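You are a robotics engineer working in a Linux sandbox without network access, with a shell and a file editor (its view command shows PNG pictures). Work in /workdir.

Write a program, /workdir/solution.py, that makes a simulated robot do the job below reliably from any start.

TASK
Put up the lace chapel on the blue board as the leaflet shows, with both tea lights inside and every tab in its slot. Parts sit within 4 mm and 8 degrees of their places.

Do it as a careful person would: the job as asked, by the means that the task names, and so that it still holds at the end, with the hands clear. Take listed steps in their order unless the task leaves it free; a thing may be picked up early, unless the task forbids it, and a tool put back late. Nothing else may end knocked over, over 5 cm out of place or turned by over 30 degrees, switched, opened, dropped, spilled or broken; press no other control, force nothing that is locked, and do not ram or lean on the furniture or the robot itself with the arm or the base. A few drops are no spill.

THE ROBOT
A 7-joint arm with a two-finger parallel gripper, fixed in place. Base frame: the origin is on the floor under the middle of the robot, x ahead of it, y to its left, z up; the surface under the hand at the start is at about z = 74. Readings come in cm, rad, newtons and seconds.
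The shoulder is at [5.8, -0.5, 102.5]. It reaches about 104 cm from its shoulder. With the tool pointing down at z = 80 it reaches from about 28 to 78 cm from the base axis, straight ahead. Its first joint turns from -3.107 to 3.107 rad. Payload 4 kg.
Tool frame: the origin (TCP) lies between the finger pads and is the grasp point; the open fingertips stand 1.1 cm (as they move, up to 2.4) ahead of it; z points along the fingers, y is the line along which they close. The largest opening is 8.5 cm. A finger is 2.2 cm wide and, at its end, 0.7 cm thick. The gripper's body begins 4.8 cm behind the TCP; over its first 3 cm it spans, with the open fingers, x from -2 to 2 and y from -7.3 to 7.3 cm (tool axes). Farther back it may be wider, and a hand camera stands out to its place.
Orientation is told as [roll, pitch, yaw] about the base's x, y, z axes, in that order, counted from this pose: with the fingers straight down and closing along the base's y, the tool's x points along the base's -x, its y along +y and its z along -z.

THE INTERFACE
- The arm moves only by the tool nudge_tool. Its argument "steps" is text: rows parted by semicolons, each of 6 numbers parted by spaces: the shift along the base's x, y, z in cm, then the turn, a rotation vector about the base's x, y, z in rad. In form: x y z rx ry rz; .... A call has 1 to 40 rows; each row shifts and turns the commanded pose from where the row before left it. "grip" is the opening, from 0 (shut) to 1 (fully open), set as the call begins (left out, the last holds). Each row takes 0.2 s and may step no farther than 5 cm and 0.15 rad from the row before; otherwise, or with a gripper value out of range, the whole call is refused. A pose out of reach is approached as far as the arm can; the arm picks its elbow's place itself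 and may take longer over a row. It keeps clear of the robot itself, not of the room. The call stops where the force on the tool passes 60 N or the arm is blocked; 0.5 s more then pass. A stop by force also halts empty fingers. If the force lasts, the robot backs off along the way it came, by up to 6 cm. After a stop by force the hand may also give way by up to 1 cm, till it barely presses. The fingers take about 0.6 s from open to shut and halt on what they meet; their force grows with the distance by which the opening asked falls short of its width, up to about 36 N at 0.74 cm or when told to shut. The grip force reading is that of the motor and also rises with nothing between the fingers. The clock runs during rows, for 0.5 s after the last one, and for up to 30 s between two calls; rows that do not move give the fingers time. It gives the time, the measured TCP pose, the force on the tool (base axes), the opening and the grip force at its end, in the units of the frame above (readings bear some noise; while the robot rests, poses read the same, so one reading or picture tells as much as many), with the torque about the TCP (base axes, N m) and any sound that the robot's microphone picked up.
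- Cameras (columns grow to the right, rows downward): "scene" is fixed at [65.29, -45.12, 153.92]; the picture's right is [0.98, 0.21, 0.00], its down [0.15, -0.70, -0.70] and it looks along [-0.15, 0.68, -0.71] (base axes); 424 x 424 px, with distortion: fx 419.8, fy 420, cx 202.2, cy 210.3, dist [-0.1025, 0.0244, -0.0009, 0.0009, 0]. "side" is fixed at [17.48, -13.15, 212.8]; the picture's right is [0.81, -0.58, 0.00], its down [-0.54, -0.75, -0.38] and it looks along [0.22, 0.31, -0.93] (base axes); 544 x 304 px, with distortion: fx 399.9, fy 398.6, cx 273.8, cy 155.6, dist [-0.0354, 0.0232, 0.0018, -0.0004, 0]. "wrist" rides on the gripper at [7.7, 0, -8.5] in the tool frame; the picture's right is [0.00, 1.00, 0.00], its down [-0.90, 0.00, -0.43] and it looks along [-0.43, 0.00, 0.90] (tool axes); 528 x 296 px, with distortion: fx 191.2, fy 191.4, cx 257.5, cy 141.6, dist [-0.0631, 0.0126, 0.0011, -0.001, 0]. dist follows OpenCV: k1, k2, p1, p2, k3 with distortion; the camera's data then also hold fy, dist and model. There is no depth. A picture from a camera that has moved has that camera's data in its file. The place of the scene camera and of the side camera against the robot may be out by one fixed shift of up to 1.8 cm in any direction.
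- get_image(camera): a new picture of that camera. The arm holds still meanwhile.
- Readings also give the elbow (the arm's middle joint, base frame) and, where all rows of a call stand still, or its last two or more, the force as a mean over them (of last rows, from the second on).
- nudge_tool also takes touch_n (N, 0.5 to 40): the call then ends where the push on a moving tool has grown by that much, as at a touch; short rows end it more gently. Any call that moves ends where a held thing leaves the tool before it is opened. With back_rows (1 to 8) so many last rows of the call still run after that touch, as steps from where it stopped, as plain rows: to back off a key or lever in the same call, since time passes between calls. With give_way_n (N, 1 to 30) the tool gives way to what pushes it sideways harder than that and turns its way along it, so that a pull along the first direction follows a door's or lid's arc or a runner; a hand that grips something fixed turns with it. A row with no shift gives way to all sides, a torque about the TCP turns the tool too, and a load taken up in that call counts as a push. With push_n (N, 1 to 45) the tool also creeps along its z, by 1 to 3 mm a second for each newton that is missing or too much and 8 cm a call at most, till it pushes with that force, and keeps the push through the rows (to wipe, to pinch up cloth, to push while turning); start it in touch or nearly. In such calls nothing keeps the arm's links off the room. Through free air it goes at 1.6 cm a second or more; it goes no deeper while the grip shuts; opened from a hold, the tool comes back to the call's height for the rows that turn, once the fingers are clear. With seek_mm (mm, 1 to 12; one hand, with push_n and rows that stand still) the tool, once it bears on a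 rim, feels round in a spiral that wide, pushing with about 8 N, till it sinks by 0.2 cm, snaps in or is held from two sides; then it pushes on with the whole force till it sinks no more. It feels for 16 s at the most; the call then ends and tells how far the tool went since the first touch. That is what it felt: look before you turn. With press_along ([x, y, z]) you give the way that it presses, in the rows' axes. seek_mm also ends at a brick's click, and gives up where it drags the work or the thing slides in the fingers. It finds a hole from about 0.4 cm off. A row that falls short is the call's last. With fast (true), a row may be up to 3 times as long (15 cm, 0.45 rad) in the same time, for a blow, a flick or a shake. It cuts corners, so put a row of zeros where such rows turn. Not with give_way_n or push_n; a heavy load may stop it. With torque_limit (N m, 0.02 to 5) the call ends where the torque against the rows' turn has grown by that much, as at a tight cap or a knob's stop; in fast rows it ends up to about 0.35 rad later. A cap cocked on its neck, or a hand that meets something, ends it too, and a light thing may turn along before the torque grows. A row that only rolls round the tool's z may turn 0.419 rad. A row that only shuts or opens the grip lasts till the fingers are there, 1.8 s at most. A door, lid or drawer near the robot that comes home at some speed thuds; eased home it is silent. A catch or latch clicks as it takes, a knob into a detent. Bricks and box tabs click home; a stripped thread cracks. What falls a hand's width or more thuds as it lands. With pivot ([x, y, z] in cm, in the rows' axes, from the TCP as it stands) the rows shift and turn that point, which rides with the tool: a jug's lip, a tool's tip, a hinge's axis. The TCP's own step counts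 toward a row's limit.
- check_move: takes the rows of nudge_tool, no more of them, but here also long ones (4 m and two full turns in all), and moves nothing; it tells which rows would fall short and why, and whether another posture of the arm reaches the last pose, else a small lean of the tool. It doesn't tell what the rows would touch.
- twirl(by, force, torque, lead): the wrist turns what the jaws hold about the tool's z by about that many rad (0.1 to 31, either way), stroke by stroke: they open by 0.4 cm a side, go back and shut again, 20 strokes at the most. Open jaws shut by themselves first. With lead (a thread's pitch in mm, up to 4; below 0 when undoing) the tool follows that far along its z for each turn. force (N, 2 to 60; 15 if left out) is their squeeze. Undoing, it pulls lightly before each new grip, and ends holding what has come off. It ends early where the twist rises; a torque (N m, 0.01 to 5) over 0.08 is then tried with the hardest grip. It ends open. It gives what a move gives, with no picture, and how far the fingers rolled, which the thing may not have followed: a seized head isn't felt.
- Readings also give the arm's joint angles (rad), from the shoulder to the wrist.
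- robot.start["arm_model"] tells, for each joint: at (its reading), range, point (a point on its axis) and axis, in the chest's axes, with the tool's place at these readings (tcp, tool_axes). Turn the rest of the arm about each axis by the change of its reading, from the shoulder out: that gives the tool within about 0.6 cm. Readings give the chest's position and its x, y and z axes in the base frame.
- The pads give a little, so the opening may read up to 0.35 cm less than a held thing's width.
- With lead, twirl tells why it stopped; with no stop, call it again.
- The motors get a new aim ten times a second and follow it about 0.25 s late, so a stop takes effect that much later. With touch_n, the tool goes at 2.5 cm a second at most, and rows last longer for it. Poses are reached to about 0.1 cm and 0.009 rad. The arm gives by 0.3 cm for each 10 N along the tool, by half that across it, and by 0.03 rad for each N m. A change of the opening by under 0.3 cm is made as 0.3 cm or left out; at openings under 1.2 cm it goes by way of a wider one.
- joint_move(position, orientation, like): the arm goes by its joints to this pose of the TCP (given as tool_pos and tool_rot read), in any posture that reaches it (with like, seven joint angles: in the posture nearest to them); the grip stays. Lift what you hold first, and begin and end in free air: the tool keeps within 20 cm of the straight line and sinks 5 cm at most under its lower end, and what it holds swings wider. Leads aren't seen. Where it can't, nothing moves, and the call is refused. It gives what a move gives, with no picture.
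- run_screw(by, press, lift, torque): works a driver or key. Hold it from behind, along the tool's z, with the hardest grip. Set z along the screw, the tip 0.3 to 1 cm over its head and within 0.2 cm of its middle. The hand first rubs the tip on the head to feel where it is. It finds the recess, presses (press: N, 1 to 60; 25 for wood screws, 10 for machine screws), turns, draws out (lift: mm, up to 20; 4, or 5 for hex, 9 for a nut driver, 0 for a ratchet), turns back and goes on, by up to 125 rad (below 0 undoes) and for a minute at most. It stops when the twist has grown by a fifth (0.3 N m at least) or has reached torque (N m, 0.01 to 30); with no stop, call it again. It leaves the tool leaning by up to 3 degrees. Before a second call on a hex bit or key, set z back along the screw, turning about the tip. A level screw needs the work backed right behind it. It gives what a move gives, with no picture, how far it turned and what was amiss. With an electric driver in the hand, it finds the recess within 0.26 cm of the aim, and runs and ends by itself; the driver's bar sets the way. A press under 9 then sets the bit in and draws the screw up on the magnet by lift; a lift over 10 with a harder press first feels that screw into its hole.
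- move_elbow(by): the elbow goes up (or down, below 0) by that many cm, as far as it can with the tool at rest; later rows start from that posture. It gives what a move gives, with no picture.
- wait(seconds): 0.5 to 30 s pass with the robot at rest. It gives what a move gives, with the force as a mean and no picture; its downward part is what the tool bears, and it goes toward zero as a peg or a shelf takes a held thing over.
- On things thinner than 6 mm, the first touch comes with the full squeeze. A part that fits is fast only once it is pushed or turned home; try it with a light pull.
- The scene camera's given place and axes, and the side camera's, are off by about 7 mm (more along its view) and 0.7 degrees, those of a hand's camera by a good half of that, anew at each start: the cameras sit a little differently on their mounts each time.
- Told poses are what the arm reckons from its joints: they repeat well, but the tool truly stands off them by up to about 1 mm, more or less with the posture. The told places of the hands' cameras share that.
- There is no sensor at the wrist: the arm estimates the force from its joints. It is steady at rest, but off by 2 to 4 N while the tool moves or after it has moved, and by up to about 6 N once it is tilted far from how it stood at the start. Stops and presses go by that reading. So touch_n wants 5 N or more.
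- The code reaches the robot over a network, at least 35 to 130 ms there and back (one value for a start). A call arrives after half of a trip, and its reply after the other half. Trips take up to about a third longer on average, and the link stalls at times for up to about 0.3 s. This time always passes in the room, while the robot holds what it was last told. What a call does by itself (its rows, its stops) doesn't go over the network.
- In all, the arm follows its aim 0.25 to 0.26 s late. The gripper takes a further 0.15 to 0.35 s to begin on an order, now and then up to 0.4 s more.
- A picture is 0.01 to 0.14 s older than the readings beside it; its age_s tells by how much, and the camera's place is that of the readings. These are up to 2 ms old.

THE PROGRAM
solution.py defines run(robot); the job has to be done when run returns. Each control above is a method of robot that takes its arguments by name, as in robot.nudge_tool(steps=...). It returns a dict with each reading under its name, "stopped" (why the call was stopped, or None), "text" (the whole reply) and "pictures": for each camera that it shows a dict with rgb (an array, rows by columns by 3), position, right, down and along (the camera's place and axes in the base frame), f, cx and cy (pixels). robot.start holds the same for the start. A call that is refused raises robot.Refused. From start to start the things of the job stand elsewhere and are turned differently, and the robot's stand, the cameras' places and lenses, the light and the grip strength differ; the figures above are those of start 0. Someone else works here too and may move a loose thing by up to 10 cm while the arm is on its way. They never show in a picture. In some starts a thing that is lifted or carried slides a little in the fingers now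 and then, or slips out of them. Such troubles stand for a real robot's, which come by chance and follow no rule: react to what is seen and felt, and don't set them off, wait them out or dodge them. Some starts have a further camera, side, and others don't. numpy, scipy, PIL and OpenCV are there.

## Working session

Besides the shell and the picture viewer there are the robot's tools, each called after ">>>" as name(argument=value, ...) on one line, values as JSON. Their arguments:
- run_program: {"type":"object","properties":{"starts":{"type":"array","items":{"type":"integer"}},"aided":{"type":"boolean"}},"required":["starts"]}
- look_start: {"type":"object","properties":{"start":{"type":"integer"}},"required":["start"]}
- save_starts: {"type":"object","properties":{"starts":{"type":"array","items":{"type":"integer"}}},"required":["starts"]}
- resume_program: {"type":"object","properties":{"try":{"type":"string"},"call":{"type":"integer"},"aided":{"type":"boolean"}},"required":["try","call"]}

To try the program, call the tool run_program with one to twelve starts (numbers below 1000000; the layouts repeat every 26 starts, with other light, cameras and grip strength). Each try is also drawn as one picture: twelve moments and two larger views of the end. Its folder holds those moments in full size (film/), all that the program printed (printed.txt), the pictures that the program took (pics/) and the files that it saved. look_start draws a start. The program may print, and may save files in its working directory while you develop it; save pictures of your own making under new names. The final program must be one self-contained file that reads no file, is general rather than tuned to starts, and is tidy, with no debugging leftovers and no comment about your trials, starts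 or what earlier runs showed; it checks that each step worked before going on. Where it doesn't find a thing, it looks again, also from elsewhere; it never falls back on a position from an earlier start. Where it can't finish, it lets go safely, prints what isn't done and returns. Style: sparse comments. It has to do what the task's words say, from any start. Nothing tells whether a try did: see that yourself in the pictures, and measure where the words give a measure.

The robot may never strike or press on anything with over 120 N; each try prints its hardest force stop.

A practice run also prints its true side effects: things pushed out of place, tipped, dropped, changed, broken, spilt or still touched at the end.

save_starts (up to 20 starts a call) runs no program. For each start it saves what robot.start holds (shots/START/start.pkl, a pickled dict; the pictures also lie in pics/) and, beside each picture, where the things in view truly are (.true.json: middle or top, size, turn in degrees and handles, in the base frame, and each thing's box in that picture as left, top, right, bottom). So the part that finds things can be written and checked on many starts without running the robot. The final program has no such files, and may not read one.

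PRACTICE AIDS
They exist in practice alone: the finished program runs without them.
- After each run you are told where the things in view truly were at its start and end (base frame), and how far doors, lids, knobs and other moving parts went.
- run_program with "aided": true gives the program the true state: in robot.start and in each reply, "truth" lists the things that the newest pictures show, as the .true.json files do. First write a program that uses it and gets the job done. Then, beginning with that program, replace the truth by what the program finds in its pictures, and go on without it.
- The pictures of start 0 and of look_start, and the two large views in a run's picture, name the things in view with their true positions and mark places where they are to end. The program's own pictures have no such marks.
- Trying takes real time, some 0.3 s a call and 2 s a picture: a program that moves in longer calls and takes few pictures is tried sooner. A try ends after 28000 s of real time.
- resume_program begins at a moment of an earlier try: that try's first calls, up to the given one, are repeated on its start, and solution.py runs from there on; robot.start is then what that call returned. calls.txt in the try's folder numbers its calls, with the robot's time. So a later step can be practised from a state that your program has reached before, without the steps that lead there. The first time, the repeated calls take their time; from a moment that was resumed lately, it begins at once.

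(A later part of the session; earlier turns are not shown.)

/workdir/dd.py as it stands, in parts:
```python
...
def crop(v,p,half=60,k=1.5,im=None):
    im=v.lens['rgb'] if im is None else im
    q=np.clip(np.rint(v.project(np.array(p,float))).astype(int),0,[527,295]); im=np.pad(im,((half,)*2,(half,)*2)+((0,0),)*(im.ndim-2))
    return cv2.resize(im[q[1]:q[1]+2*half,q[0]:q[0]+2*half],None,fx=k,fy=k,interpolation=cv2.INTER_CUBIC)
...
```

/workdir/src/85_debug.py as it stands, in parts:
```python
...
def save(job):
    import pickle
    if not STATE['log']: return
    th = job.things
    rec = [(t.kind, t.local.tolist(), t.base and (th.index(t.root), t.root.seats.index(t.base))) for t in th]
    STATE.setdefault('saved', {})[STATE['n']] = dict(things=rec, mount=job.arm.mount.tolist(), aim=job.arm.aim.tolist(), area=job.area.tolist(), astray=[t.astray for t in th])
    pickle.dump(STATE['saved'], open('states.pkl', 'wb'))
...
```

>>> run_program(starts=[664,623])

```text
start 664: the program ran to its end; ended at 1212 s after 1063 calls; force stops 0; side effects: none; picture: runs/074_start664/film.png
truly, at the start (base frame, cm): blue slotted board middle [47.7, -35.3, 75.1], turned 5.0 degrees; lace fence middle [32.9, -6.8, 76.8], turned -116.0 degrees; lace fence middle [36.3, -8.5, 76.8], turned -116.0 degrees; lace fence middle [39.7, -10.1, 76.8], turned -116.0 degrees; lace fence middle [43.2, -11.7, 76.8], turned -116.0 degrees; tall lace wall middle [46.7, -13.4, 81.1], turned -116.0 degrees; tall lace wall middle [50.1, -15.1, 81.1], turned -116.0 degrees; tall lace wall middle [53.6, -16.7, 81.1], turned -116.0 degrees; tall lace wall middle [57.0, -18.4, 81.1], turned -116.0 degrees; lace fir middle [37.5, -53.8, 79.2], turned -96.0 degrees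; lace fir middle [41.3, -54.2, 79.2], turned -96.0 degrees; lace fir middle [45.0, -54.6, 79.2], turned -96.0 degrees; long lace wall middle [48.8, -55.0, 77.9], turned -96.0 degrees; long lace wall middle [52.6, -55.4, 77.9], turned -96.0 degrees; lace gable middle [56.4, -55.8, 79.9], turned -96.0 degrees; lace gable middle [60.2, -56.2, 79.9], turned -96.0 degrees
truly, at the end (base frame, cm): blue slotted board middle [47.7, -35.5, 75.1], turned 5.0 degrees; lace fence middle [42.7, -42.2, 76.8], turned 5.0 degrees; lace fence middle [53.9, -41.2, 76.8], turned -175.0 degrees; lace fence middle [60.2, -40.6, 76.8], turned -174.0 degrees; lace fence middle [36.3, -42.8, 76.8], turned -175.0 degrees; tall lace wall middle [43.4, -33.1, 81.1], turned 95.0 degrees; tall lace wall middle [40.9, -36.0, 81.1], turned -174.0 degrees; tall lace wall middle [40.4, -30.7, 81.1], turned -175.0 degrees; tall lace wall middle [38.0, -33.6, 81.1], turned 95.0 degrees; lace fir middle [34.0, -32.2, 79.2], turned -175.0 degrees; lace fir middle [60.5, -28.8, 79.2], turned 6.0 degrees; lace fir middle [61.0, -34.8, 79.2], turned 5.0 degrees; long lace wall middle [51.6, -35.9, 77.9], turned 5.0 degrees; long lace wall middle [51.0, -28.8, 77.9], turned 5.0 degrees; lace gable middle [56.8, -31.9, 79.9], turned -85.0 degrees; lace gable middle [45.8, -32.9, 79.9], turned 95.0 degrees
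The chapel is up.

start 623: the program ran to its end; ended at 859 s after 625 calls; force stops 0; side effects: none; picture: runs/074_start623/film.png
truly, at the start (base frame, cm): blue slotted board middle [60.0, 23.2, 75.1], turned -125.0 degrees; lace fence middle [35.1, 29.7, 76.8], turned -45.0 degrees; lace fence middle [37.8, 32.4, 76.8], turned -45.0 degrees; lace fence middle [40.5, 35.0, 76.8], turned -45.0 degrees; lace fence middle [43.2, 37.7, 76.8], turned -45.0 degrees; tall lace wall middle [46.0, 40.5, 81.1], turned -45.0 degrees; tall lace wall middle [48.7, 43.2, 81.1], turned -45.0 degrees; tall lace wall middle [51.4, 45.8, 81.1], turned -45.0 degrees; tall lace wall middle [54.1, 48.5, 81.1], turned -45.0 degrees; lace fir middle [67.2, -6.2, 79.2], turned -44.0 degrees; lace fir middle [69.8, -3.4, 79.2], turned -44.0 degrees; lace fir middle [72.5, -0.7, 79.2], turned -44.0 degrees; long lace wall middle [75.1, 2.0, 77.9], turned -44.0 degrees; long lace wall middle [77.7, 4.8, 77.9], turned -44.0 degrees; lace gable middle [80.4, 7.5, 79.9], turned -44.0 degrees; lace gable middle [83.0, 10.3, 79.9], turned -44.0 degrees
truly, at the end (base frame, cm): blue slotted board middle [60.0, 23.2, 75.1], turned -125.0 degrees; lace fence middle [58.1, 31.2, 76.8], turned 55.0 degrees; lace fence middle [61.7, 36.6, 76.8], turned -125.0 degrees; lace fence middle [51.6, 22.1, 76.8], turned -125.0 degrees; lace fence middle [48.0, 16.8, 76.8], turned -125.0 degrees; tall lace wall middle [68.3, 25.6, 81.1], turned -125.0 degrees; tall lace wall middle [64.6, 24.9, 81.1], turned 145.0 degrees; tall lace wall middle [63.9, 28.7, 81.1], turned -125.0 degrees; tall lace wall middle [67.7, 29.3, 81.1], turned 145.0 degrees; lace fir middle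 [71.3, 31.6, 79.2], turned -125.0 degrees; lace fir middle [51.9, 12.4, 79.2], turned 55.0 degrees; lace fir middle [56.8, 9.0, 79.2], turned 55.0 degrees; long lace wall middle [57.1, 20.4, 77.9], turned 55.0 degrees; long lace wall middle [63.0, 16.3, 77.9], turned 55.0 degrees; lace gable middle [63.2, 22.9, 79.9], turned -35.0 degrees; lace gable middle [56.9, 13.8, 79.9], turned 145.0 degrees
The chapel is up.
```

```bash
cd /workdir && grep -E 'TRY|SLID|ALONG|==|TROUBLE|CHECK|mount|RESCUE|FOUND' runs/074_start664/log.txt | cut -c1-170 | awk '/TRY|SLID/{printf "%s ", ($3=="SLID" ? "S"$NF : "("$(NF-3)","$(NF-2)")"$NF); next}{print "\n"$0}' | grep -v '^$'; grep -E 'TROUBLE|RESCUE' runs/074_start623/log.txt
```

```text
  31   55.3 mount [ 0.3543  0.0965  0.6617 -0.0055  0.0031 -0.0061] [ 47.69 -35.47   5.21] shares [0.81, 0.1] 8
  48   95.4 == tea light [ 43.98 -67.64   0.  ] to [3.9 2.8 0. ] grasp [-0.1  0.3  3. ] lean 15 cost 0.7
  75  137.0 CHECK tea light [-0.07  0.02  0.  ] [0. 0. 0.]
  75  137.0 == tea light [ 30.03 -63.77  -3.44] to [-6.8  2.8  0. ] grasp [ 0.  -0.   2.8] lean 0 cost 0.0
 101  172.1 CHECK tea light [0.04 0.01 0.  ] [ 0.  0. -0.]
 101  172.1 == gable [ 60.1  -56.51  83.96] to [-1.6  2.8 90. ] grasp [ 0.3 -0.   8.6] lean 30 cost 2.7
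 111  187.7 ALONG wide rack [22.  5.  1.] [-0.02  0.01  0.05] 62 4063 [-0.7  2.2  0.8]
(0,0)1.10 S-0.10 (0,0)1.19 (-0.09,0.0)1.18 (0.09,0.0)1.08 (0.0,-0.09)1.18 (0.0,0.09)1.21 (-0.09,-0.09)1.20 S-0.03 (-0.09,0.09)1.23 (0.09,-0.09)1.21 (0.09,0.09)1.11 (-0.18,0.0)1.21 (0.18,0.0)1.04 (-0.18,-0.09)1.21 S0.02 (-0.18,0.09)1.19 (0.18,-0.09)1.18 (0.18,0.09)1.06 (-0.27,0.0)1.17 (0.27,0.0)0.02 
 271  323.0 CHECK gable [0. 0. 0.] [0. 0. 0.]
 271  323.0 == gable [ 56.37 -56.15  83.97] to [  9.4   2.8 -90. ] grasp [0.2 0.  8.8] lean 23 cost 1.6
 280  333.9 ALONG wide rack [67. 24.  1.] [0.   0.03 0.1 ] 126 4324 [-2.1  1.3  1.4]
(0,0)-0.03 
 299  353.9 CHECK gable [0. 0. 0.] [0. 0. 0.]
 299  353.9 == long wall [ 52.63 -55.66  84.1 ] to [3.9 6.4 0. ] grasp [0.1 0.  5.8] lean 8 cost 2.8
 308  365.3 ALONG wide rack [90. 37.  1.] [-0.01  0.02  0.08] 150 6759 [-2.6  0.   1.9]
(0,0)1.12 S-0.08 (0,0)1.20 (-0.09,0.0)1.21 (0.09,0.0)0.02 
 358  412.3 CHECK long wall [0. 0. 0.] [ 0.  0. -0.]
 358  412.3 == long wall [ 48.84 -55.26  84.22] to [  3.9  -0.8 180. ] grasp [3.  0.  5.1] lean 4 cost 2.8
 367  424.4 ALONG wide rack [113.  52.   1.] [-0.01  0.   -0.01] 962 15417 [1.  0.5 0.5]
(0,0)1.14 S-0.07 (0,0)1.19 (-0.09,0.0)1.21 (0.09,0.0)1.20 (0.0,-0.09)0.04 
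 423  475.0 CHECK long wall [-0. -0.  0.] [0. 0. 0.]
 423  475.0 == tall wall [ 57.   -18.42  64.43] to [-9.6  2.8 90. ] grasp [ 0.  -0.  11.5] lean 0 cost 0.9
 432  487.5 ALONG narrow rack [57. 12.  1.] [0.   0.02 0.  ] 262 1699 [0.  1.9 0.6]
(0,0)1.04 S-0.03 (0,0)0.03 
 469  525.0 CHECK tall wall [ 0. -0.  0.] [0. 0. 0.]
 469  525.0 == tall wall [ 53.54 -16.9   64.42] to [-6.8  5.6  0. ] grasp [ 0.  -0.  11.5] lean 0 cost 0.9
 478  538.1 ALONG narrow rack [70. 17.  1.] [0.   0.02 0.1 ] 221 3146 [-0.4  1.  -0.4]
(0,0)1.15 S-0.05 (0,0)1.19 (-0.09,0.0)1.20 (0.09,0.0)1.16 (0.0,-0.09)1.20 (0.0,0.09)1.03 (-0.09,-0.09)1.19 S-0.01 (-0.09,0.09)0.04 
 565  613.4 CHECK tall wall [0. 0. 0.] [0. 0. 0.]
 565  613.4 == tall wall [ 50.13 -15.27  64.38] to [ -6.8   0.  180. ] grasp [ 0.  -0.  11.5] lean 0 cost 0.9
 574  625.0 ALONG narrow rack [83. 22.  1.] [-0.01  0.02  0.03] 91 4186 [-1.6  2.4 -0.3]
(0,0)1.17 S-0.04 (0,0)1.19 (-0.09,0.0)1.09 (0.09,0.0)0.04 
 624  670.5 CHECK tall wall [0. 0. 0.] [0. 0. 0.]
 624  670.5 == tall wall [ 46.71 -13.61  64.48] to [ -4.    2.8 -90. ] grasp [ 0.  -0.  11.5] lean 0 cost 1.7
 633  680.8 ALONG narrow rack [97. 27.  1.] [0.01 0.02 0.05] 92 4882 [0.5 1.1 0.1]
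(0,0)1.17 S-0.03 (0,0)1.08 (-0.09,0.0)0.05 
 676  725.8 CHECK tall wall [ 0. -0.  0.] [ 0.  0. -0.]
 676  725.8 == spire [37.23 14.61 23.81] to [-6.8  2.8  0. ] grasp [0.  0.  9.3] lean 0 cost 0.0
 711  772.7 CHECK spire [ 0.1  -0.07 -0.01] [-0.8  1.   0.1]
 711  772.7 == roof [ 52.83   8.98 148.61] to [3.9 2.8 0. ] grasp [-0.   0.   7.5] lean 0 cost 0.2
 746  823.9 CHECK roof [-0.15 -0.03  0.08] [0.3 0.1 0. ]
 746  823.9 == fence [33.01 -7.06 64.46] to [ -5.6  -6.2 180. ] grasp [-2.2  0.   4.7] lean 23 cost 3.2
 756  842.8 ALONG narrow rack [58. 14.  1.] [ 0.02 -0.01  0.16] 80 10074 [-0.4  2.   0.9]
(0,0)0.04 
 774  867.5 CHECK fence [0. 0. 0.] [ 0.  0. -0.]
 774  867.5 == fence [36.47 -8.76 64.71] to [  5.6  -6.2 180. ] grasp [ 0.  -0.   4.2] lean 0 cost 1.0
 784  882.0 ALONG narrow rack [110.  39.   1.] [-0.02  0.01 -0.01] 286 9256 [ 1.1  0.3 -0.2]
(0,0)0.04 
 802  903.9 CHECK fence [0. 0. 0.] [0. 0. 0.]
 802  903.9 == fence [ 39.96 -10.31  64.6 ] to [ 12.   -6.2 180. ] grasp [ 0.  -0.   4.1] lean 0 cost 0.4
 812  917.2 ALONG narrow rack [138.  56.   1.] [0.1  0.03 0.27] 408 13717 [-0.9  0.4 -0.3]
(0,0)-0.01 
 831  940.1 CHECK fence [-0.  0.  0.] [0. 0. 0.]
 831  940.1 == fence [ 43.39 -11.94  64.62] to [-12.   -6.2 180. ] grasp [-0.1  0.   4.1] lean 4 cost 0.7
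 840  952.2 ALONG narrow rack [149.  63.   1.] [0.03 0.01 0.09] 450 14209 [-0.1  1.   0.3]
(0,0)0.02 
 859  976.6 CHECK fence [0. 0. 0.] [0. 0. 0.]
 859  976.6 == fir [ 37.51 -54.09  84.3 ] to [-13.4   4.5   0. ] grasp [-1.1  0.   7.7] lean 8 cost 1.8
 868  989.7 ALONG wide rack [118.  57.   1.] [-0.03  0.   -0.01] 327 5809 [0.2 0.7 1.3]
(0,0)1.13 S-0.09 (0,0)1.21 (-0.09,0.0)0.08 
 913 1032.6 CHECK fir [0. 0. 0.] [0. 0. 0.]
 913 1032.6 == fir [ 41.27 -54.45  84.29] to [13.4  5.5  0. ] grasp [-0.   0.   7.7] lean 0 cost 0.6
 922 1044.9 ALONG wide rack [147.  67.   1.] [-0.01  0.    0.06] 228 7946 [-0.9  1.3  1.3]
(0,0)1.14 S-0.07 (0,0)1.18 (-0.09,0.0)1.19 (0.09,0.0)1.19 (0.0,-0.09)1.19 (0.0,0.09)0.05 
 983 1102.5 CHECK fir [0. 0. 0.] [0. 0. 0.]
 983 1102.5 == fir [ 45.04 -54.86  84.29] to [ 13.4  -0.5 180. ] grasp [-0.   0.   7.7] lean 0 cost 0.1
 992 1116.3 ALONG wide rack [154.  72.   1.] [-0.02  0.02 -0.  ] 201 8422 [-1.1  0.7  0.6]
(0,0)1.16 S-0.05 (0,0)1.20 (-0.09,0.0)1.18 (0.09,0.0)1.19 (0.0,-0.09)0.05 
1046 1165.3 CHECK fir [0. 0. 0.] [ 0.  0. -0.]
1060 1191.9 CHECK spire [ 0.12 -0.01  0.07] [ 0.7 -1.3 -0.5]
1060 1191.9 CHECK roof [-0.11 -0.02 -0.02] [ 0.7  0.3 -0.3]
```

```bash
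cd /workdir && python3 fin.py && cp solution.py keep/final_075.py && diff keep/final_070.py solution.py
```

```text
unused score in search
unused score in search
1974 lines
1367c1367
<     doubt = np.array((0.06, 0.06) if not grip.run else (0.15, 0.05) if grip.width == THICK else (0.05, 0.2))
---
>     doubt = np.array((0.125, 0.08) if not grip.run else (0.15, 0.05) if grip.width == THICK else (0.05, 0.2))
1671c1671,1673
<         return fit.share < 0.2
---
>         down, up = [view.draw([carry(raised(rack.pose, height), hull(rack.kind))]) > 0 for height in (0, LIFT)]
>         risen = ((view.layers['yellow'] > 0.5) == up)[(down != up) & ~view.hidden]
>         return fit.share < 0.7 and risen.sum() >= 0.25 * len(risen)
```

>>> run_program(starts=[666,667,668,669,670,671,672,673,674,675,676,690])

```text
start 666: the program ran to its end; ended at 933 s after 616 calls; force stops 0; side effects: none; picture: runs/075_start666/film.png
truly, at the start (base frame, cm): blue slotted board middle [46.3, -14.9, 75.1], turned 161.0 degrees; lace fence middle [31.9, 4.0, 76.8], turned -90.0 degrees; lace fence middle [35.7, 4.0, 76.8], turned -90.0 degrees; lace fence middle [39.5, 4.0, 76.8], turned -90.0 degrees; lace fence middle [43.3, 4.0, 76.8], turned -90.0 degrees; tall lace wall middle [47.2, 4.0, 81.1], turned -90.0 degrees; tall lace wall middle [51.0, 4.0, 81.1], turned -90.0 degrees; tall lace wall middle [54.8, 4.0, 81.1], turned -90.0 degrees; tall lace wall middle [58.6, 4.0, 81.1], turned -90.0 degrees; lace fir middle [40.4, -45.1, 79.2], turned -110.0 degrees; lace fir middle [43.9, -46.4, 79.2], turned -110.0 degrees; lace fir middle [47.5, -47.7, 79.2], turned -110.0 degrees; long lace wall middle [51.0, -49.0, 77.9], turned -110.0 degrees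; long lace wall middle [54.6, -50.3, 77.9], turned -110.0 degrees; lace gable middle [58.2, -51.7, 79.9], turned -110.0 degrees; lace gable middle [61.7, -53.0, 79.9], turned -110.0 degrees
truly, at the end (base frame, cm): blue slotted board middle [46.1, -14.9, 75.1], turned 161.0 degrees; lace fence middle [53.4, -10.8, 76.8], turned 161.0 degrees; lace fence middle [59.5, -12.8, 76.8], turned 161.0 degrees; lace fence middle [42.8, -7.2, 76.8], turned 161.0 degrees; lace fence middle [36.8, -5.1, 76.8], turned 161.0 degrees; tall lace wall middle [49.1, -18.9, 81.1], turned 71.0 degrees; tall lace wall middle [52.5, -17.2, 81.1], turned 161.0 degrees; tall lace wall middle [54.2, -20.5, 81.1], turned 71.0 degrees; tall lace wall middle [50.8, -22.2, 81.1], turned 161.0 degrees; lace fir middle [57.3, -23.4, 79.2], turned -19.0 degrees; lace fir middle [33.6, -10.1, 79.2], turned -19.0 degrees; lace fir middle [31.6, -15.7, 79.2], turned -19.0 degrees; long lace wall middle [40.3, -19.7, 77.9], turned -19.0 degrees; long lace wall middle [42.7, -12.8, 77.9], turned -19.0 degrees; lace gable middle [36.3, -14.5, 79.9], turned 71.0 degrees; lace gable middle [46.8, -18.1, 79.9], turned 71.0 degrees
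The chapel is up.

start 667: the program ran to its end; ended at 902 s after 644 calls; force stops 0; side effects: none; picture: runs/075_start667/film.png
truly, at the start (base frame, cm): blue slotted board middle [52.6, 32.6, 75.1], turned -45.0 degrees; lace fence middle [25.2, 36.6, 76.8], turned -42.0 degrees; lace fence middle [27.7, 39.4, 76.8], turned -42.0 degrees; lace fence middle [30.3, 42.3, 76.8], turned -42.0 degrees; lace fence middle [32.8, 45.1, 76.8], turned -42.0 degrees; tall lace wall middle [35.4, 48.0, 81.1], turned -42.0 degrees; tall lace wall middle [37.9, 50.9, 81.1], turned -42.0 degrees; tall lace wall middle [40.4, 53.7, 81.1], turned -42.0 degrees; tall lace wall middle [43.0, 56.6, 81.1], turned -42.0 degrees; lace fir middle [65.9, 1.7, 79.2], turned -37.0 degrees; lace fir middle [68.2, 4.7, 79.2], turned -37.0 degrees; lace fir middle [70.5, 7.8, 79.2], turned -37.0 degrees; long lace wall middle [72.8, 10.8, 77.9], turned -37.0 degrees; long lace wall middle [75.1, 13.8, 77.9], turned -37.0 degrees; lace gable middle [77.3, 16.9, 79.9], turned -37.0 degrees; lace gable middle [79.6, 19.9, 79.9], turned -37.0 degrees
truly, at the end (base frame, cm): blue slotted board middle [52.6, 32.6, 75.1], turned -45.0 degrees; lace fence middle [39.8, 36.8, 76.8], turned -45.0 degrees; lace fence middle [44.3, 32.3, 76.8], turned 135.0 degrees; lace fence middle [52.1, 24.3, 76.8], turned 135.0 degrees; lace fence middle [56.6, 19.8, 76.8], turned 135.0 degrees; tall lace wall middle [51.7, 37.6, 81.1], turned -135.0 degrees; tall lace wall middle [47.9, 41.4, 81.1], turned -136.0 degrees; tall lace wall middle [51.8, 41.3, 81.1], turned 135.0 degrees; tall lace wall middle [47.9, 37.6, 81.1], turned 134.0 degrees; lace fir middle [46.4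, 45.4, 79.2], turned 135.0 degrees; lace fir middle [61.7, 22.8, 79.2], turned -45.0 degrees; lace fir middle [65.9, 27.0, 79.2], turned -45.0 degrees; long lace wall middle [54.8, 29.4, 77.9], turned -45.0 degrees; long lace wall middle [59.9, 34.4, 77.9], turned -45.0 degrees; lace gable middle [61.2, 27.9, 79.9], turned 45.0 degrees; lace gable middle [53.5, 35.8, 79.9], turned 45.0 degrees
The chapel is up.

start 668: the program ran to its end; ended at 1099 s after 733 calls; force stops 0; side effects: none; picture: runs/075_start668/film.png
truly, at the start (base frame, cm): blue slotted board middle [52.7, 30.1, 75.1], turned -40.0 degrees; lace fence middle [28.8, 39.0, 76.8], turned -44.0 degrees; lace fence middle [31.4, 41.7, 76.8], turned -44.0 degrees; lace fence middle [34.1, 44.4, 76.8], turned -44.0 degrees; lace fence middle [36.7, 47.1, 76.8], turned -44.0 degrees; tall lace wall middle [39.5, 49.9, 81.1], turned -44.0 degrees; tall lace wall middle [42.1, 52.7, 81.1], turned -44.0 degrees; tall lace wall middle [44.8, 55.4, 81.1], turned -44.0 degrees; tall lace wall middle [47.4, 58.1, 81.1], turned -44.0 degrees; lace fir middle [70.1, 3.8, 79.2], turned -37.0 degrees; lace fir middle [72.4, 6.8, 79.2], turned -37.0 degrees; lace fir middle [74.6, 9.9, 79.2], turned -37.0 degrees; long lace wall middle [76.9, 12.9, 77.9], turned -37.0 degrees; long lace wall middle [79.2, 16.0, 77.9], turned -37.0 degrees; lace gable middle [81.5, 19.0, 79.9], turned -37.0 degrees; lace gable middle [83.8, 22.1, 79.9], turned -37.0 degrees
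truly, at the end (base frame, cm): blue slotted board middle [52.6, 30.1, 75.1], turned -40.0 degrees; lace fence middle [44.3, 29.0, 76.8], turned 140.0 degrees; lace fence middle [39.4, 33.0, 76.8], turned -40.0 degrees; lace fence middle [52.9, 21.8, 76.8], turned 140.0 degrees; lace fence middle [57.8, 17.7, 76.8], turned 140.0 degrees; tall lace wall middle [51.1, 34.9, 81.1], turned -130.0 degrees; tall lace wall middle [47.0, 38.3, 81.1], turned -130.0 degrees; tall lace wall middle [50.9, 38.7, 81.1], turned 140.0 degrees; tall lace wall middle [47.5, 34.5, 81.1], turned -40.0 degrees; lace fir middle [45.2, 42.2, 79.2], turned 140.0 degrees; lace fir middle [66.4, 25.8, 79.2], turned -40.0 degrees; lace fir middle [62.6, 21.2, 79.2], turned -40.0 degrees; long lace wall middle [55.0, 27.1, 77.9], turned -40.0 degrees; long lace wall middle [59.7, 32.6, 77.9], turned -40.0 degrees; lace gable middle [53.1, 33.3, 79.9], turned 50.0 degrees; lace gable middle [61.6, 26.3, 79.9], turned 50.0 degrees
The chapel is up.

start 669: the program ran to its end; ended at 994 s after 720 calls; force stops 0; side effects: none; picture: runs/075_start669/film.png
truly, at the start (base frame, cm): blue slotted board middle [59.0, 30.8, 75.1], turned -23.0 degrees; lace fence middle [27.3, 32.5, 76.8], turned -44.0 degrees; lace fence middle [29.9, 35.2, 76.8], turned -44.0 degrees; lace fence middle [32.5, 38.0, 76.8], turned -44.0 degrees; lace fence middle [35.2, 40.7, 76.8], turned -44.0 degrees; tall lace wall middle [37.9, 43.6, 81.1], turned -44.0 degrees; tall lace wall middle [40.5, 46.3, 81.1], turned -44.0 degrees; tall lace wall middle [43.2, 49.0, 81.1], turned -44.0 degrees; tall lace wall middle [45.8, 51.8, 81.1], turned -44.0 degrees; lace fir middle [64.7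, -1.0, 79.2], turned -49.0 degrees; lace fir middle [67.6, 1.5, 79.2], turned -49.0 degrees; lace fir middle [70.5, 4.0, 79.2], turned -49.0 degrees; long lace wall middle [73.4, 6.5, 77.9], turned -49.0 degrees; long lace wall middle [76.3, 9.0, 77.9], turned -49.0 degrees; lace gable middle [79.1, 11.4, 79.9], turned -49.0 degrees; lace gable middle [82.0, 13.9, 79.9], turned -49.0 degrees
truly, at the end (base frame, cm): blue slotted board middle [59.0, 30.8, 75.1], turned -24.0 degrees; lace fence middle [51.4, 27.4, 76.8], turned 157.0 degrees; lace fence middle [61.7, 22.9, 76.8], turned 156.0 degrees; lace fence middle [67.5, 20.3, 76.8], turned 157.0 degrees; lace fence middle [45.6, 29.9, 76.8], turned 156.0 degrees; tall lace wall middle [56.4, 35.0, 81.1], turned -113.0 degrees; tall lace wall middle [52.8, 33.7, 81.1], turned 156.0 degrees; tall lace wall middle [51.4, 37.2, 81.1], turned -113.0 degrees; tall lace wall middle [54.9, 38.5, 81.1], turned 156.0 degrees; lace fir middle [48.5, 40.3, 79.2], turned 156.0 degrees; lace fir middle [71.0, 25.0, 79.2], turned -24.0 degrees; lace fir middle [73.4, 30.5, 79.2], turned -23.0 degrees; long lace wall middle [62.3, 28.5, 77.9], turned -24.0 degrees; long lace wall middle [65.1, 35.1, 77.9], turned -24.0 degrees; lace gable middle [68.7, 29.7, 79.9], turned 66.0 degrees; lace gable middle [58.6, 34.0, 79.9], turned 67.0 degrees
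The chapel is up.

start 670: the program ran to its end; ended at 894 s after 623 calls; force stops 0; side effects: none; picture: runs/075_start670/film.png
truly, at the start (base frame, cm): blue slotted board middle [50.1, 25.9, 75.1], turned 43.0 degrees; lace fence middle [27.7, 27.3, 76.8], turned -40.0 degrees; lace fence middle [30.1, 30.2, 76.8], turned -40.0 degrees; lace fence middle [32.6, 33.1, 76.8], turned -40.0 degrees; lace fence middle [35.0, 36.0, 76.8], turned -40.0 degrees; tall lace wall middle [37.6, 39.0, 81.1], turned -40.0 degrees; tall lace wall middle [40.0, 41.9, 81.1], turned -40.0 degrees; tall lace wall middle [42.5, 44.8, 81.1], turned -40.0 degrees; tall lace wall middle [44.9, 47.7, 81.1], turned -40.0 degrees; lace fir middle [56.1, -5.2, 79.2], turned -52.0 degrees; lace fir middle [59.0, -2.9, 79.2], turned -52.0 degrees; lace fir middle [62.0, -0.5, 79.2], turned -52.0 degrees; long lace wall middle [65.0, 1.8, 77.9], turned -52.0 degrees; long lace wall middle [68.0, 4.2, 77.9], turned -52.0 degrees; lace gable middle [71.0, 6.5, 79.9], turned -52.0 degrees; lace gable middle [74.0, 8.9, 79.9], turned -52.0 degrees
truly, at the end (base frame, cm): blue slotted board middle [50.1, 25.9, 75.1], turned 43.0 degrees; lace fence middle [50.3, 17.6, 76.8], turned -136.0 degrees; lace fence middle [58.4, 25.3, 76.8], turned -137.0 degrees; lace fence middle [63.1, 29.7, 76.8], turned -137.0 degrees; lace fence middle [45.6, 13.2, 76.8], turned -137.0 degrees; tall lace wall middle [41.2, 21.4, 81.1], turned 134.0 degrees; tall lace wall middle [45.1, 25.2, 81.1], turned 133.0 degrees; tall lace wall middle [45.1, 21.3, 81.1], turned -136.0 degrees; tall lace wall middle [41.4, 25.2, 81.1], turned -137.0 degrees; lace fir middle [56.0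, 39.1, 79.2], turned 43.0 degrees; lace fir middle [60.1, 34.8, 79.2], turned 43.0 degrees; lace fir middle [37.2, 20.0, 79.2], turned -137.0 degrees; long lace wall middle [53.5, 28.0, 77.9], turned 43.0 degrees; long lace wall middle [48.5, 33.3, 77.9], turned 43.0 degrees; lace gable middle [47.0, 26.9, 79.9], turned -46.0 degrees; lace gable middle [54.9, 34.5, 79.9], turned -47.0 degrees
The chapel is up.

start 671: the program ran to its end; ended at 955 s after 648 calls; force stops 0; side effects: none; picture: runs/075_start671/film.png
truly, at the start (base frame, cm): blue slotted board middle [55.2, 20.6, 75.1], turned -120.0 degrees; lace fence middle [27.0, 32.7, 76.8], turned -53.0 degrees; lace fence middle [30.1, 35.0, 76.8], turned -53.0 degrees; lace fence middle [33.1, 37.3, 76.8], turned -53.0 degrees; lace fence middle [36.1, 39.6, 76.8], turned -53.0 degrees; tall lace wall middle [39.3, 42.0, 81.1], turned -53.0 degrees; tall lace wall middle [42.3, 44.3, 81.1], turned -53.0 degrees; tall lace wall middle [45.3, 46.6, 81.1], turned -53.0 degrees; tall lace wall middle [48.3, 48.9, 81.1], turned -53.0 degrees; lace fir middle [61.0, -10.0, 79.2], turned -35.0 degrees; lace fir middle [63.2, -6.9, 79.2], turned -35.0 degrees; lace fir middle [65.3, -3.7, 79.2], turned -35.0 degrees; long lace wall middle [67.5, -0.6, 77.9], turned -35.0 degrees; long lace wall middle [69.7, 2.5, 77.9], turned -35.0 degrees; lace gable middle [71.8, 5.6, 79.9], turned -35.0 degrees; lace gable middle [74.0, 8.8, 79.9], turned -35.0 degrees
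truly, at the end (base frame, cm): blue slotted board middle [55.2, 20.6, 75.1], turned -120.0 degrees; lace fence middle [55.9, 34.1, 76.8], turned -120.0 degrees; lace fence middle [52.6, 28.5, 76.8], turned 60.0 degrees; lace fence middle [47.0, 19.0, 76.8], turned -120.0 degrees; lace fence middle [43.8, 13.4, 76.8], turned -120.0 degrees; tall lace wall middle [58.6, 26.4, 81.1], turned -120.0 degrees; tall lace wall middle [62.4, 27.4, 81.1], turned 150.0 degrees; tall lace wall middle [63.3, 23.7, 81.1], turned -120.0 degrees; tall lace wall middle [59.6, 22.7, 81.1], turned 149.0 degrees; lace fir middle [53.1, 6.2, 79.2], turned 60.0 degrees; lace fir middle [47.9, 9.3, 79.2], turned 60.0 degrees; lace fir middle [65.8, 29.9, 79.2], turned 60.0 degrees; long lace wall middle [52.5, 17.6, 77.9], turned 60.0 degrees; long lace wall middle [58.7, 14.0, 77.9], turned 60.0 degrees; lace gable middle [52.8, 11.1, 79.9], turned -30.0 degrees; lace gable middle [58.4, 20.6, 79.9], turned -30.0 degrees
The chapel is up.

start 672: the program ran to its end; ended at 1041 s after 755 calls; force stops 0; side effects: none; picture: runs/075_start672/film.png
truly, at the start (base frame, cm): blue slotted board middle [47.7, -15.0, 75.1], turned -80.0 degrees; lace fence middle [31.9, 9.0, 76.8], turned -90.0 degrees; lace fence middle [35.7, 9.0, 76.8], turned -90.0 degrees; lace fence middle [39.5, 9.0, 76.8], turned -90.0 degrees; lace fence middle [43.3, 9.0, 76.8], turned -90.0 degrees; tall lace wall middle [47.2, 9.0, 81.1], turned -90.0 degrees; tall lace wall middle [51.0, 9.0, 81.1], turned -90.0 degrees; tall lace wall middle [54.8, 9.0, 81.1], turned -90.0 degrees; tall lace wall middle [58.6, 9.0, 81.1], turned -90.0 degrees; lace fir middle [35.9, -42.9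, 79.2], turned -92.0 degrees; lace fir middle [39.7, -43.0, 79.2], turned -92.0 degrees; lace fir middle [43.5, -43.1, 79.2], turned -92.0 degrees; long lace wall middle [47.3, -43.3, 77.9], turned -92.0 degrees; long lace wall middle [51.1, -43.4, 77.9], turned -92.0 degrees; lace gable middle [54.9, -43.5, 79.9], turned -92.0 degrees; lace gable middle [58.7, -43.7, 79.9], turned -92.0 degrees
truly, at the end (base frame, cm): blue slotted board middle [47.5, -15.0, 75.1], turned -80.0 degrees; lace fence middle [39.3, -4.2, 76.8], turned -80.0 degrees; lace fence middle [40.4, -10.5, 76.8], turned 100.0 degrees; lace fence middle [43.5, -27.8, 76.8], turned 100.0 degrees; lace fence middle [42.4, -21.5, 76.8], turned 100.0 degrees; tall lace wall middle [49.5, -10.4, 81.1], turned -170.0 degrees; tall lace wall middle [46.4, -8.2, 81.1], turned 100.0 degrees; tall lace wall middle [48.6, -5.1, 81.1], turned -170.0 degrees; tall lace wall middle [51.7, -7.3, 81.1], turned 100.0 degrees; lace fir middle [55.2, -27.3, 79.2], turned -80.0 degrees; lace fir middle [49.3, -28.2, 79.2], turned -80.0 degrees; lace fir middle [49.6, -0.9, 79.2], turned 100.0 degrees; long lace wall middle [47.4, -18.9, 77.9], turned -80.0 degrees; long lace wall middle [54.5, -17.6, 77.9], turned -80.0 degrees; lace gable middle [51.8, -23.7, 79.9], turned 10.0 degrees; lace gable middle [49.9, -12.9, 79.9], turned 10.0 degrees
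The chapel is up.

start 673: the program ran to its end; ended at 932 s after 682 calls; force stops 0; side effects: none; picture: runs/075_start673/film.png
truly, at the start (base frame, cm): blue slotted board middle [45.0, 36.4, 75.1], turned -154.0 degrees; lace fence middle [19.7, 39.5, 76.8], turned -45.0 degrees; lace fence middle [22.4, 42.2, 76.8], turned -45.0 degrees; lace fence middle [25.1, 44.9, 76.8], turned -45.0 degrees; lace fence middle [27.8, 47.6, 76.8], turned -45.0 degrees; tall lace wall middle [30.6, 50.4, 81.1], turned -45.0 degrees; tall lace wall middle [33.3, 53.1, 81.1], turned -45.0 degrees; tall lace wall middle [35.9, 55.7, 81.1], turned -45.0 degrees; tall lace wall middle [38.6, 58.4, 81.1], turned -45.0 degrees; lace fir middle [56.4, 7.2, 79.2], turned -44.0 degrees; lace fir middle [59.1, 9.9, 79.2], turned -44.0 degrees; lace fir middle [61.8, 12.6, 79.2], turned -44.0 degrees; long lace wall middle [64.4, 15.3, 77.9], turned -44.0 degrees; long lace wall middle [67.1, 18.0, 77.9], turned -44.0 degrees; lace gable middle [69.7, 20.7, 79.9], turned -44.0 degrees; lace gable middle [72.4, 23.4, 79.9], turned -44.0 degrees
truly, at the end (base frame, cm): blue slotted board middle [45.0, 36.4, 75.1], turned -154.0 degrees; lace fence middle [53.1, 47.2, 76.8], turned -154.0 degrees; lace fence middle [47.3, 44.4, 76.8], turned 26.0 degrees; lace fence middle [37.3, 39.6, 76.8], turned -154.0 degrees; lace fence middle [31.5, 36.8, 76.8], turned -155.0 degrees; tall lace wall middle [49.9, 35.6, 81.1], turned -64.0 degrees; tall lace wall middle [51.2, 39.2, 81.1], turned -154.0 degrees; tall lace wall middle [53.4, 34.3, 81.1], turned -155.0 degrees; tall lace wall middle [54.7, 37.9, 81.1], turned -64.0 degrees; lace fir middle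 [59.0, 38.1, 79.2], turned 26.0 degrees; lace fir middle [35.3, 25.6, 79.2], turned 26.0 degrees; lace fir middle [32.7, 31.1, 79.2], turned 26.0 degrees; long lace wall middle [41.1, 35.4, 77.9], turned 26.0 degrees; long lace wall middle [44.2, 28.9, 77.9], turned 26.0 degrees; lace gable middle [37.7, 29.8, 79.9], turned 116.0 degrees; lace gable middle [47.6, 34.5, 79.9], turned 116.0 degrees
The chapel is up.

start 674: the program ran to its end; ended at 1036 s after 734 calls; force stops 0; side effects: none; picture: runs/075_start674/film.png
truly, at the start (base frame, cm): blue slotted board middle [46.0, -10.3, 75.1], turned -6.0 degrees; lace fence middle [28.1, 10.5, 76.8], turned -95.0 degrees; lace fence middle [31.9, 10.2, 76.8], turned -95.0 degrees; lace fence middle [35.7, 9.9, 76.8], turned -95.0 degrees; lace fence middle [39.5, 9.6, 76.8], turned -95.0 degrees; tall lace wall middle [43.4, 9.3, 81.1], turned -95.0 degrees; tall lace wall middle [47.2, 9.0, 81.1], turned -95.0 degrees; tall lace wall middle [51.0, 8.7, 81.1], turned -95.0 degrees; tall lace wall middle [54.8, 8.4, 81.1], turned -95.0 degrees; lace fir middle [42.2, -36.1, 79.2], turned -98.0 degrees; lace fir middle [46.0, -36.6, 79.2], turned -98.0 degrees; lace fir middle [49.8, -37.2, 79.2], turned -98.0 degrees; long lace wall middle [53.5, -37.7, 77.9], turned -98.0 degrees; long lace wall middle [57.3, -38.2, 77.9], turned -98.0 degrees; lace gable middle [61.0, -38.8, 79.9], turned -98.0 degrees; lace gable middle [64.8, -39.3, 79.9], turned -98.0 degrees
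truly, at the end (base frame, cm): blue slotted board middle [46.1, -10.4, 75.1], turned -6.0 degrees; lace fence middle [39.9, -16.0, 76.8], turned 174.0 degrees; lace fence middle [51.1, -17.1, 76.8], turned 174.0 degrees; lace fence middle [33.6, -15.4, 76.8], turned 174.0 degrees; lace fence middle [57.5, -17.8, 76.8], turned 174.0 degrees; tall lace wall middle [42.3, -7.2, 81.1], turned 84.0 degrees; tall lace wall middle [39.4, -9.6, 81.1], turned 174.0 degrees; tall lace wall middle [36.9, -6.7, 81.1], turned 85.0 degrees; tall lace wall middle [39.9, -4.3, 81.1], turned 174.0 degrees; lace fir middle [33.2, -4.6, 79.2], turned 174.0 degrees; lace fir middle [59.4, -12.2, 79.2], turned -6.0 degrees; lace fir middle [60.0, -6.3, 79.2], turned -6.0 degrees; long lace wall middle [49.9, -11.6, 77.9], turned -6.0 degrees; long lace wall middle [50.6, -4.4, 77.9], turned -6.0 degrees; lace gable middle [55.7, -8.5, 79.9], turned -96.0 degrees; lace gable middle [44.8, -7.4, 79.9], turned 84.0 degrees
The chapel is up.

start 675: the program ran to its end; ended at 1205 s after 813 calls; force stops 0; side effects: none; picture: runs/075_start675/film.png
truly, at the start (base frame, cm): blue slotted board middle [60.0, 23.2, 75.1], turned -125.0 degrees; lace fence middle [35.1, 29.7, 76.8], turned -45.0 degrees; lace fence middle [37.8, 32.4, 76.8], turned -45.0 degrees; lace fence middle [40.5, 35.0, 76.8], turned -45.0 degrees; lace fence middle [43.2, 37.7, 76.8], turned -45.0 degrees; tall lace wall middle [46.0, 40.5, 81.1], turned -45.0 degrees; tall lace wall middle [48.7, 43.2, 81.1], turned -45.0 degrees; tall lace wall middle [51.4, 45.8, 81.1], turned -45.0 degrees; tall lace wall middle [54.1, 48.5, 81.1], turned -45.0 degrees; lace fir middle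 [67.2, -6.2, 79.2], turned -44.0 degrees; lace fir middle [69.8, -3.4, 79.2], turned -44.0 degrees; lace fir middle [72.5, -0.7, 79.2], turned -44.0 degrees; long lace wall middle [75.1, 2.0, 77.9], turned -44.0 degrees; long lace wall middle [77.7, 4.8, 77.9], turned -44.0 degrees; lace gable middle [80.4, 7.5, 79.9], turned -44.0 degrees; lace gable middle [83.0, 10.3, 79.9], turned -44.0 degrees
truly, at the end (base frame, cm): blue slotted board middle [60.0, 23.1, 75.1], turned -125.0 degrees; lace fence middle [58.1, 31.3, 76.8], turned 55.0 degrees; lace fence middle [61.8, 36.5, 76.8], turned -125.0 degrees; lace fence middle [51.7, 22.1, 76.8], turned -125.0 degrees; lace fence middle [48.1, 16.8, 76.8], turned -125.0 degrees; tall lace wall middle [68.5, 25.6, 81.1], turned -125.0 degrees; tall lace wall middle [64.0, 28.6, 81.1], turned 55.0 degrees; tall lace wall middle [64.6, 24.9, 81.1], turned 146.0 degrees; tall lace wall middle [67.8, 29.3, 81.1], turned 145.0 degrees; lace fir middle [71.3, 31.5, 79.2], turned -125.0 degrees; lace fir middle [56.9, 8.9, 79.2], turned 55.0 degrees; lace fir middle [52.0, 12.4, 79.2], turned 55.0 degrees; long lace wall middle [57.1, 20.4, 77.9], turned 55.0 degrees; long lace wall middle [63.1, 16.3, 77.9], turned 55.0 degrees; lace gable middle [63.3, 22.9, 79.9], turned -35.0 degrees; lace gable middle [57.0, 13.8, 79.9], turned 145.0 degrees
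The chapel is up.

start 676: the program ran to its end; ended at 1331 s after 824 calls; force stops 0; side effects: none; picture: runs/075_start676/film.png
truly, at the start (base frame, cm): blue slotted board middle [55.3, 22.1, 75.1], turned -136.0 degrees; lace fence middle [28.5, 31.1, 76.8], turned -41.0 degrees; lace fence middle [31.0, 34.0, 76.8], turned -41.0 degrees; lace fence middle [33.4, 36.9, 76.8], turned -41.0 degrees; lace fence middle [35.9, 39.7, 76.8], turned -41.0 degrees; tall lace wall middle [38.5, 42.7, 81.1], turned -41.0 degrees; tall lace wall middle [41.0, 45.6, 81.1], turned -41.0 degrees; tall lace wall middle [43.5, 48.4, 81.1], turned -41.0 degrees; tall lace wall middle [46.0, 51.3, 81.1], turned -41.0 degrees; lace fir middle [69.6, -2.6, 79.2], turned -20.0 degrees; lace fir middle [70.9, 1.0, 79.2], turned -20.0 degrees; lace fir middle [72.2, 4.5, 79.2], turned -20.0 degrees; long lace wall middle [73.5, 8.1, 77.9], turned -20.0 degrees; long lace wall middle [74.7, 11.7, 77.9], turned -20.0 degrees; lace gable middle [76.0, 15.3, 79.9], turned -20.0 degrees; lace gable middle [77.3, 18.9, 79.9], turned -20.0 degrees
truly, at the end (base frame, cm): blue slotted board middle [55.3, 22.1, 75.1], turned -136.0 degrees; lace fence middle [59.6, 34.9, 76.8], turned -136.0 degrees; lace fence middle [47.0, 22.7, 76.8], turned -136.0 degrees; lace fence middle [42.3, 18.2, 76.8], turned -136.0 degrees; lace fence middle [55.0, 30.4, 76.8], turned -136.0 degrees; tall lace wall middle [58.7, 27.0, 78.3], turned 121.0 degrees; tall lace wall middle [60.2, 23.1, 81.1], turned 134.0 degrees; tall lace wall middle [64.1, 26.7, 81.1], turned 134.0 degrees; tall lace wall middle [64.0, 22.9, 81.1], turned -136.0 degrees; lace fir middle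 [68.1, 28.2, 79.2], turned 44.0 degrees; lace fir middle [45.4, 13.2, 79.2], turned 44.0 degrees; lace fir middle [49.5, 8.8, 79.2], turned 44.0 degrees; long lace wall middle [57.0, 14.8, 77.9], turned 44.0 degrees; long lace wall middle [51.9, 19.9, 77.9], turned 44.0 degrees; lace gable middle [50.5, 13.6, 79.9], turned -46.0 degrees; lace gable middle [58.4, 21.3, 79.9], turned -46.0 degrees
The chapel is up.

start 690: the program ran to its end; ended at 885 s after 629 calls; force stops 0; side effects: none; picture: runs/075_start690/film.png
truly, at the start (base frame, cm): blue slotted board middle [47.7, -35.3, 75.1], turned 5.0 degrees; lace fence middle [32.9, -6.8, 76.8], turned -116.0 degrees; lace fence middle [36.3, -8.5, 76.8], turned -116.0 degrees; lace fence middle [39.7, -10.1, 76.8], turned -116.0 degrees; lace fence middle [43.2, -11.7, 76.8], turned -116.0 degrees; tall lace wall middle [46.7, -13.4, 81.1], turned -116.0 degrees; tall lace wall middle [50.1, -15.1, 81.1], turned -116.0 degrees; tall lace wall middle [53.6, -16.7, 81.1], turned -116.0 degrees; tall lace wall middle [57.0, -18.4, 81.1], turned -116.0 degrees; lace fir middle [37.5, -53.8, 79.2], turned -96.0 degrees; lace fir middle [41.3, -54.2, 79.2], turned -96.0 degrees; lace fir middle [45.0, -54.6, 79.2], turned -96.0 degrees; long lace wall middle [48.8, -55.0, 77.9], turned -96.0 degrees; long lace wall middle [52.6, -55.4, 77.9], turned -96.0 degrees; lace gable middle [56.4, -55.8, 79.9], turned -96.0 degrees; lace gable middle [60.2, -56.2, 79.9], turned -96.0 degrees
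truly, at the end (base frame, cm): blue slotted board middle [47.4, -35.2, 75.1], turned 5.0 degrees; lace fence middle [42.3, -41.9, 76.8], turned 5.0 degrees; lace fence middle [53.5, -40.9, 76.8], turned -175.0 degrees; lace fence middle [59.9, -40.3, 76.8], turned -175.0 degrees; lace fence middle [36.0, -42.5, 76.8], turned -175.0 degrees; tall lace wall middle [40.6, -35.7, 81.1], turned -175.0 degrees; tall lace wall middle [37.6, -33.2, 81.1], turned 95.0 degrees; tall lace wall middle [40.1, -30.3, 81.1], turned -175.0 degrees; tall lace wall middle [43.0, -32.7, 81.1], turned 95.0 degrees; lace fir middle [33.6, -31.9, 79.2], turned -175.0 degrees; lace fir middle [60.2, -28.6, 79.2], turned 5.0 degrees; lace fir middle [60.8, -34.5, 79.2], turned 5.0 degrees; long lace wall middle [51.4, -35.7, 77.9], turned 5.0 degrees; long lace wall middle [50.7, -28.5, 77.9], turned 5.0 degrees; lace gable middle [56.5, -31.6, 79.9], turned -85.0 degrees; lace gable middle [45.6, -32.5, 79.9], turned 95.0 degrees
The chapel is up.
```

```bash
cd /workdir && rm -f v/a.png && timeout 500 python3 endq2.py '075_*' 2>&1 | tail -14; cp -r runs/075_start676/pics keep/pics676; rm -f v/a.png; python3 - <<'E'
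import glob
from PIL import Image, ImageDraw
ps=sorted(glob.glob('runs/075_start676/pics/*_wrist.png'),key=lambda p:int(p.split('/')[-1].split('_')[0]))
print(' '.join(p.split('/')[-1].replace('_wrist.png','') for p in ps))
sel=ps[52::5][:35]
im=Image.new('RGB',(1600,180*7))
for i,p in enumerate(sel):
    a=Image.open(p).convert('RGB').crop((64,0,464,225)).resize((320,180)); ImageDraw.Draw(a).text((3,3),p.split('/')[-1],fill='yellow'); im.paste(a,(320*(i%5),180*(i//5)))
im.save('v/a.png')
E
```

```text
666 board moved 0.2 | spire 1.2mm (z 0.1) 1.8deg (0.86) | roof 1.7mm (z 0.3) 0.6deg (0.83) | light 0.3mm | light 0.3mm
667 board moved 0.1 | spire 1.1mm (z 0.5) 0.9deg (0.87) | roof 1.0mm (z -0.0) 0.8deg (0.90) | light 1.1mm | light 1.6mm
668 board moved 0.1 | spire 2.7mm (z -1.1) 3.2deg (0.87) | roof 1.8mm (z -0.8) 0.8deg (0.86) | light 1.0mm | light 0.9mm
669 board moved 0.0 | spire 0.3mm (z -0.1) 0.4deg (0.91) | roof 1.9mm (z -0.9) 0.7deg (0.81) | light 1.1mm | light 0.8mm
670 board moved 0.0 | spire 1.2mm (z 0.1) 2.5deg (0.85) | roof 0.6mm (z -0.0) 0.4deg (0.87) | light 0.2mm | light 1.0mm
671 board moved 0.0 | spire 1.2mm (z 0.0) 2.2deg (0.91) | roof 0.3mm (z -0.1) 0.4deg (0.90) | light 0.9mm | light 0.3mm
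672 board moved 0.2 | spire 0.9mm (z 0.4) 0.7deg (0.83) | roof 0.7mm (z 0.1) 0.3deg (0.91) | light 0.4mm | light 1.4mm
673 board moved 0.1 | spire 1.2mm (z 0.3) 1.5deg (0.94) | roof 1.3mm (z 0.8) 0.2deg (0.74) | light 0.7mm | light 1.3mm
674 board moved 0.1 | spire 2.0mm (z 0.6) 3.0deg (0.75) | roof 1.3mm (z 1.1) 1.5deg (0.85) | light 1.3mm | light 1.9mm
675 board moved 0.0 | spire 1.5mm (z -0.2) 1.0deg (0.91) | roof 0.7mm (z 0.2) 0.6deg (0.97) | light 1.5mm | light 1.3mm
676 board moved 0.0 | spire 1.8mm (z -1.7) 2.1deg (0.91) | roof 1.9mm (z 1.9) 2.4deg (0.85) | light 0.9mm | light 0.8mm
690 board moved 0.2 | spire 2.0mm (z 0.8) 1.5deg (0.85) | roof 0.5mm (z 0.2) 1.0deg (0.79) | light 1.5mm | light 1.0mm
000 004 006 010 012 015 017 020 022 025 027 029 032 034 038 041 043 046 049 052 054 058 062 066 068 078 080 092 095 097 107 109 121 126 128 134 137 139 158 160 166 168 170 188 190 195 197 200 218 220 226 228 230 248 250 256 258 260 279 281 287 290 292 310 313 318 324 327 329 331 333 335 337 339 351 353 356 358 361 376 378 380 382 384 387 390 393 406 408 426 428 430 432 435 437 440 443 447 449 454 457 459 478 480 484 491 493 495 497 500 502 504 506 508 510 514 517 519 530 532 534 536 538 540 543 545 549 552 554 567 569 571 573 575 577 581 583 588 591 593 610 612 617 619 621 639 641 646 648 650 659 683 685 690 692 694 711 713 719 721 723 740 742 747 749 751 766 768 773 775 777 794 797 799 801 804 806 808 810 813 815 817 819 821 823 826 835 837 850 852 854 856 858 860 863 865 867 869 872 874 877 879 881
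```

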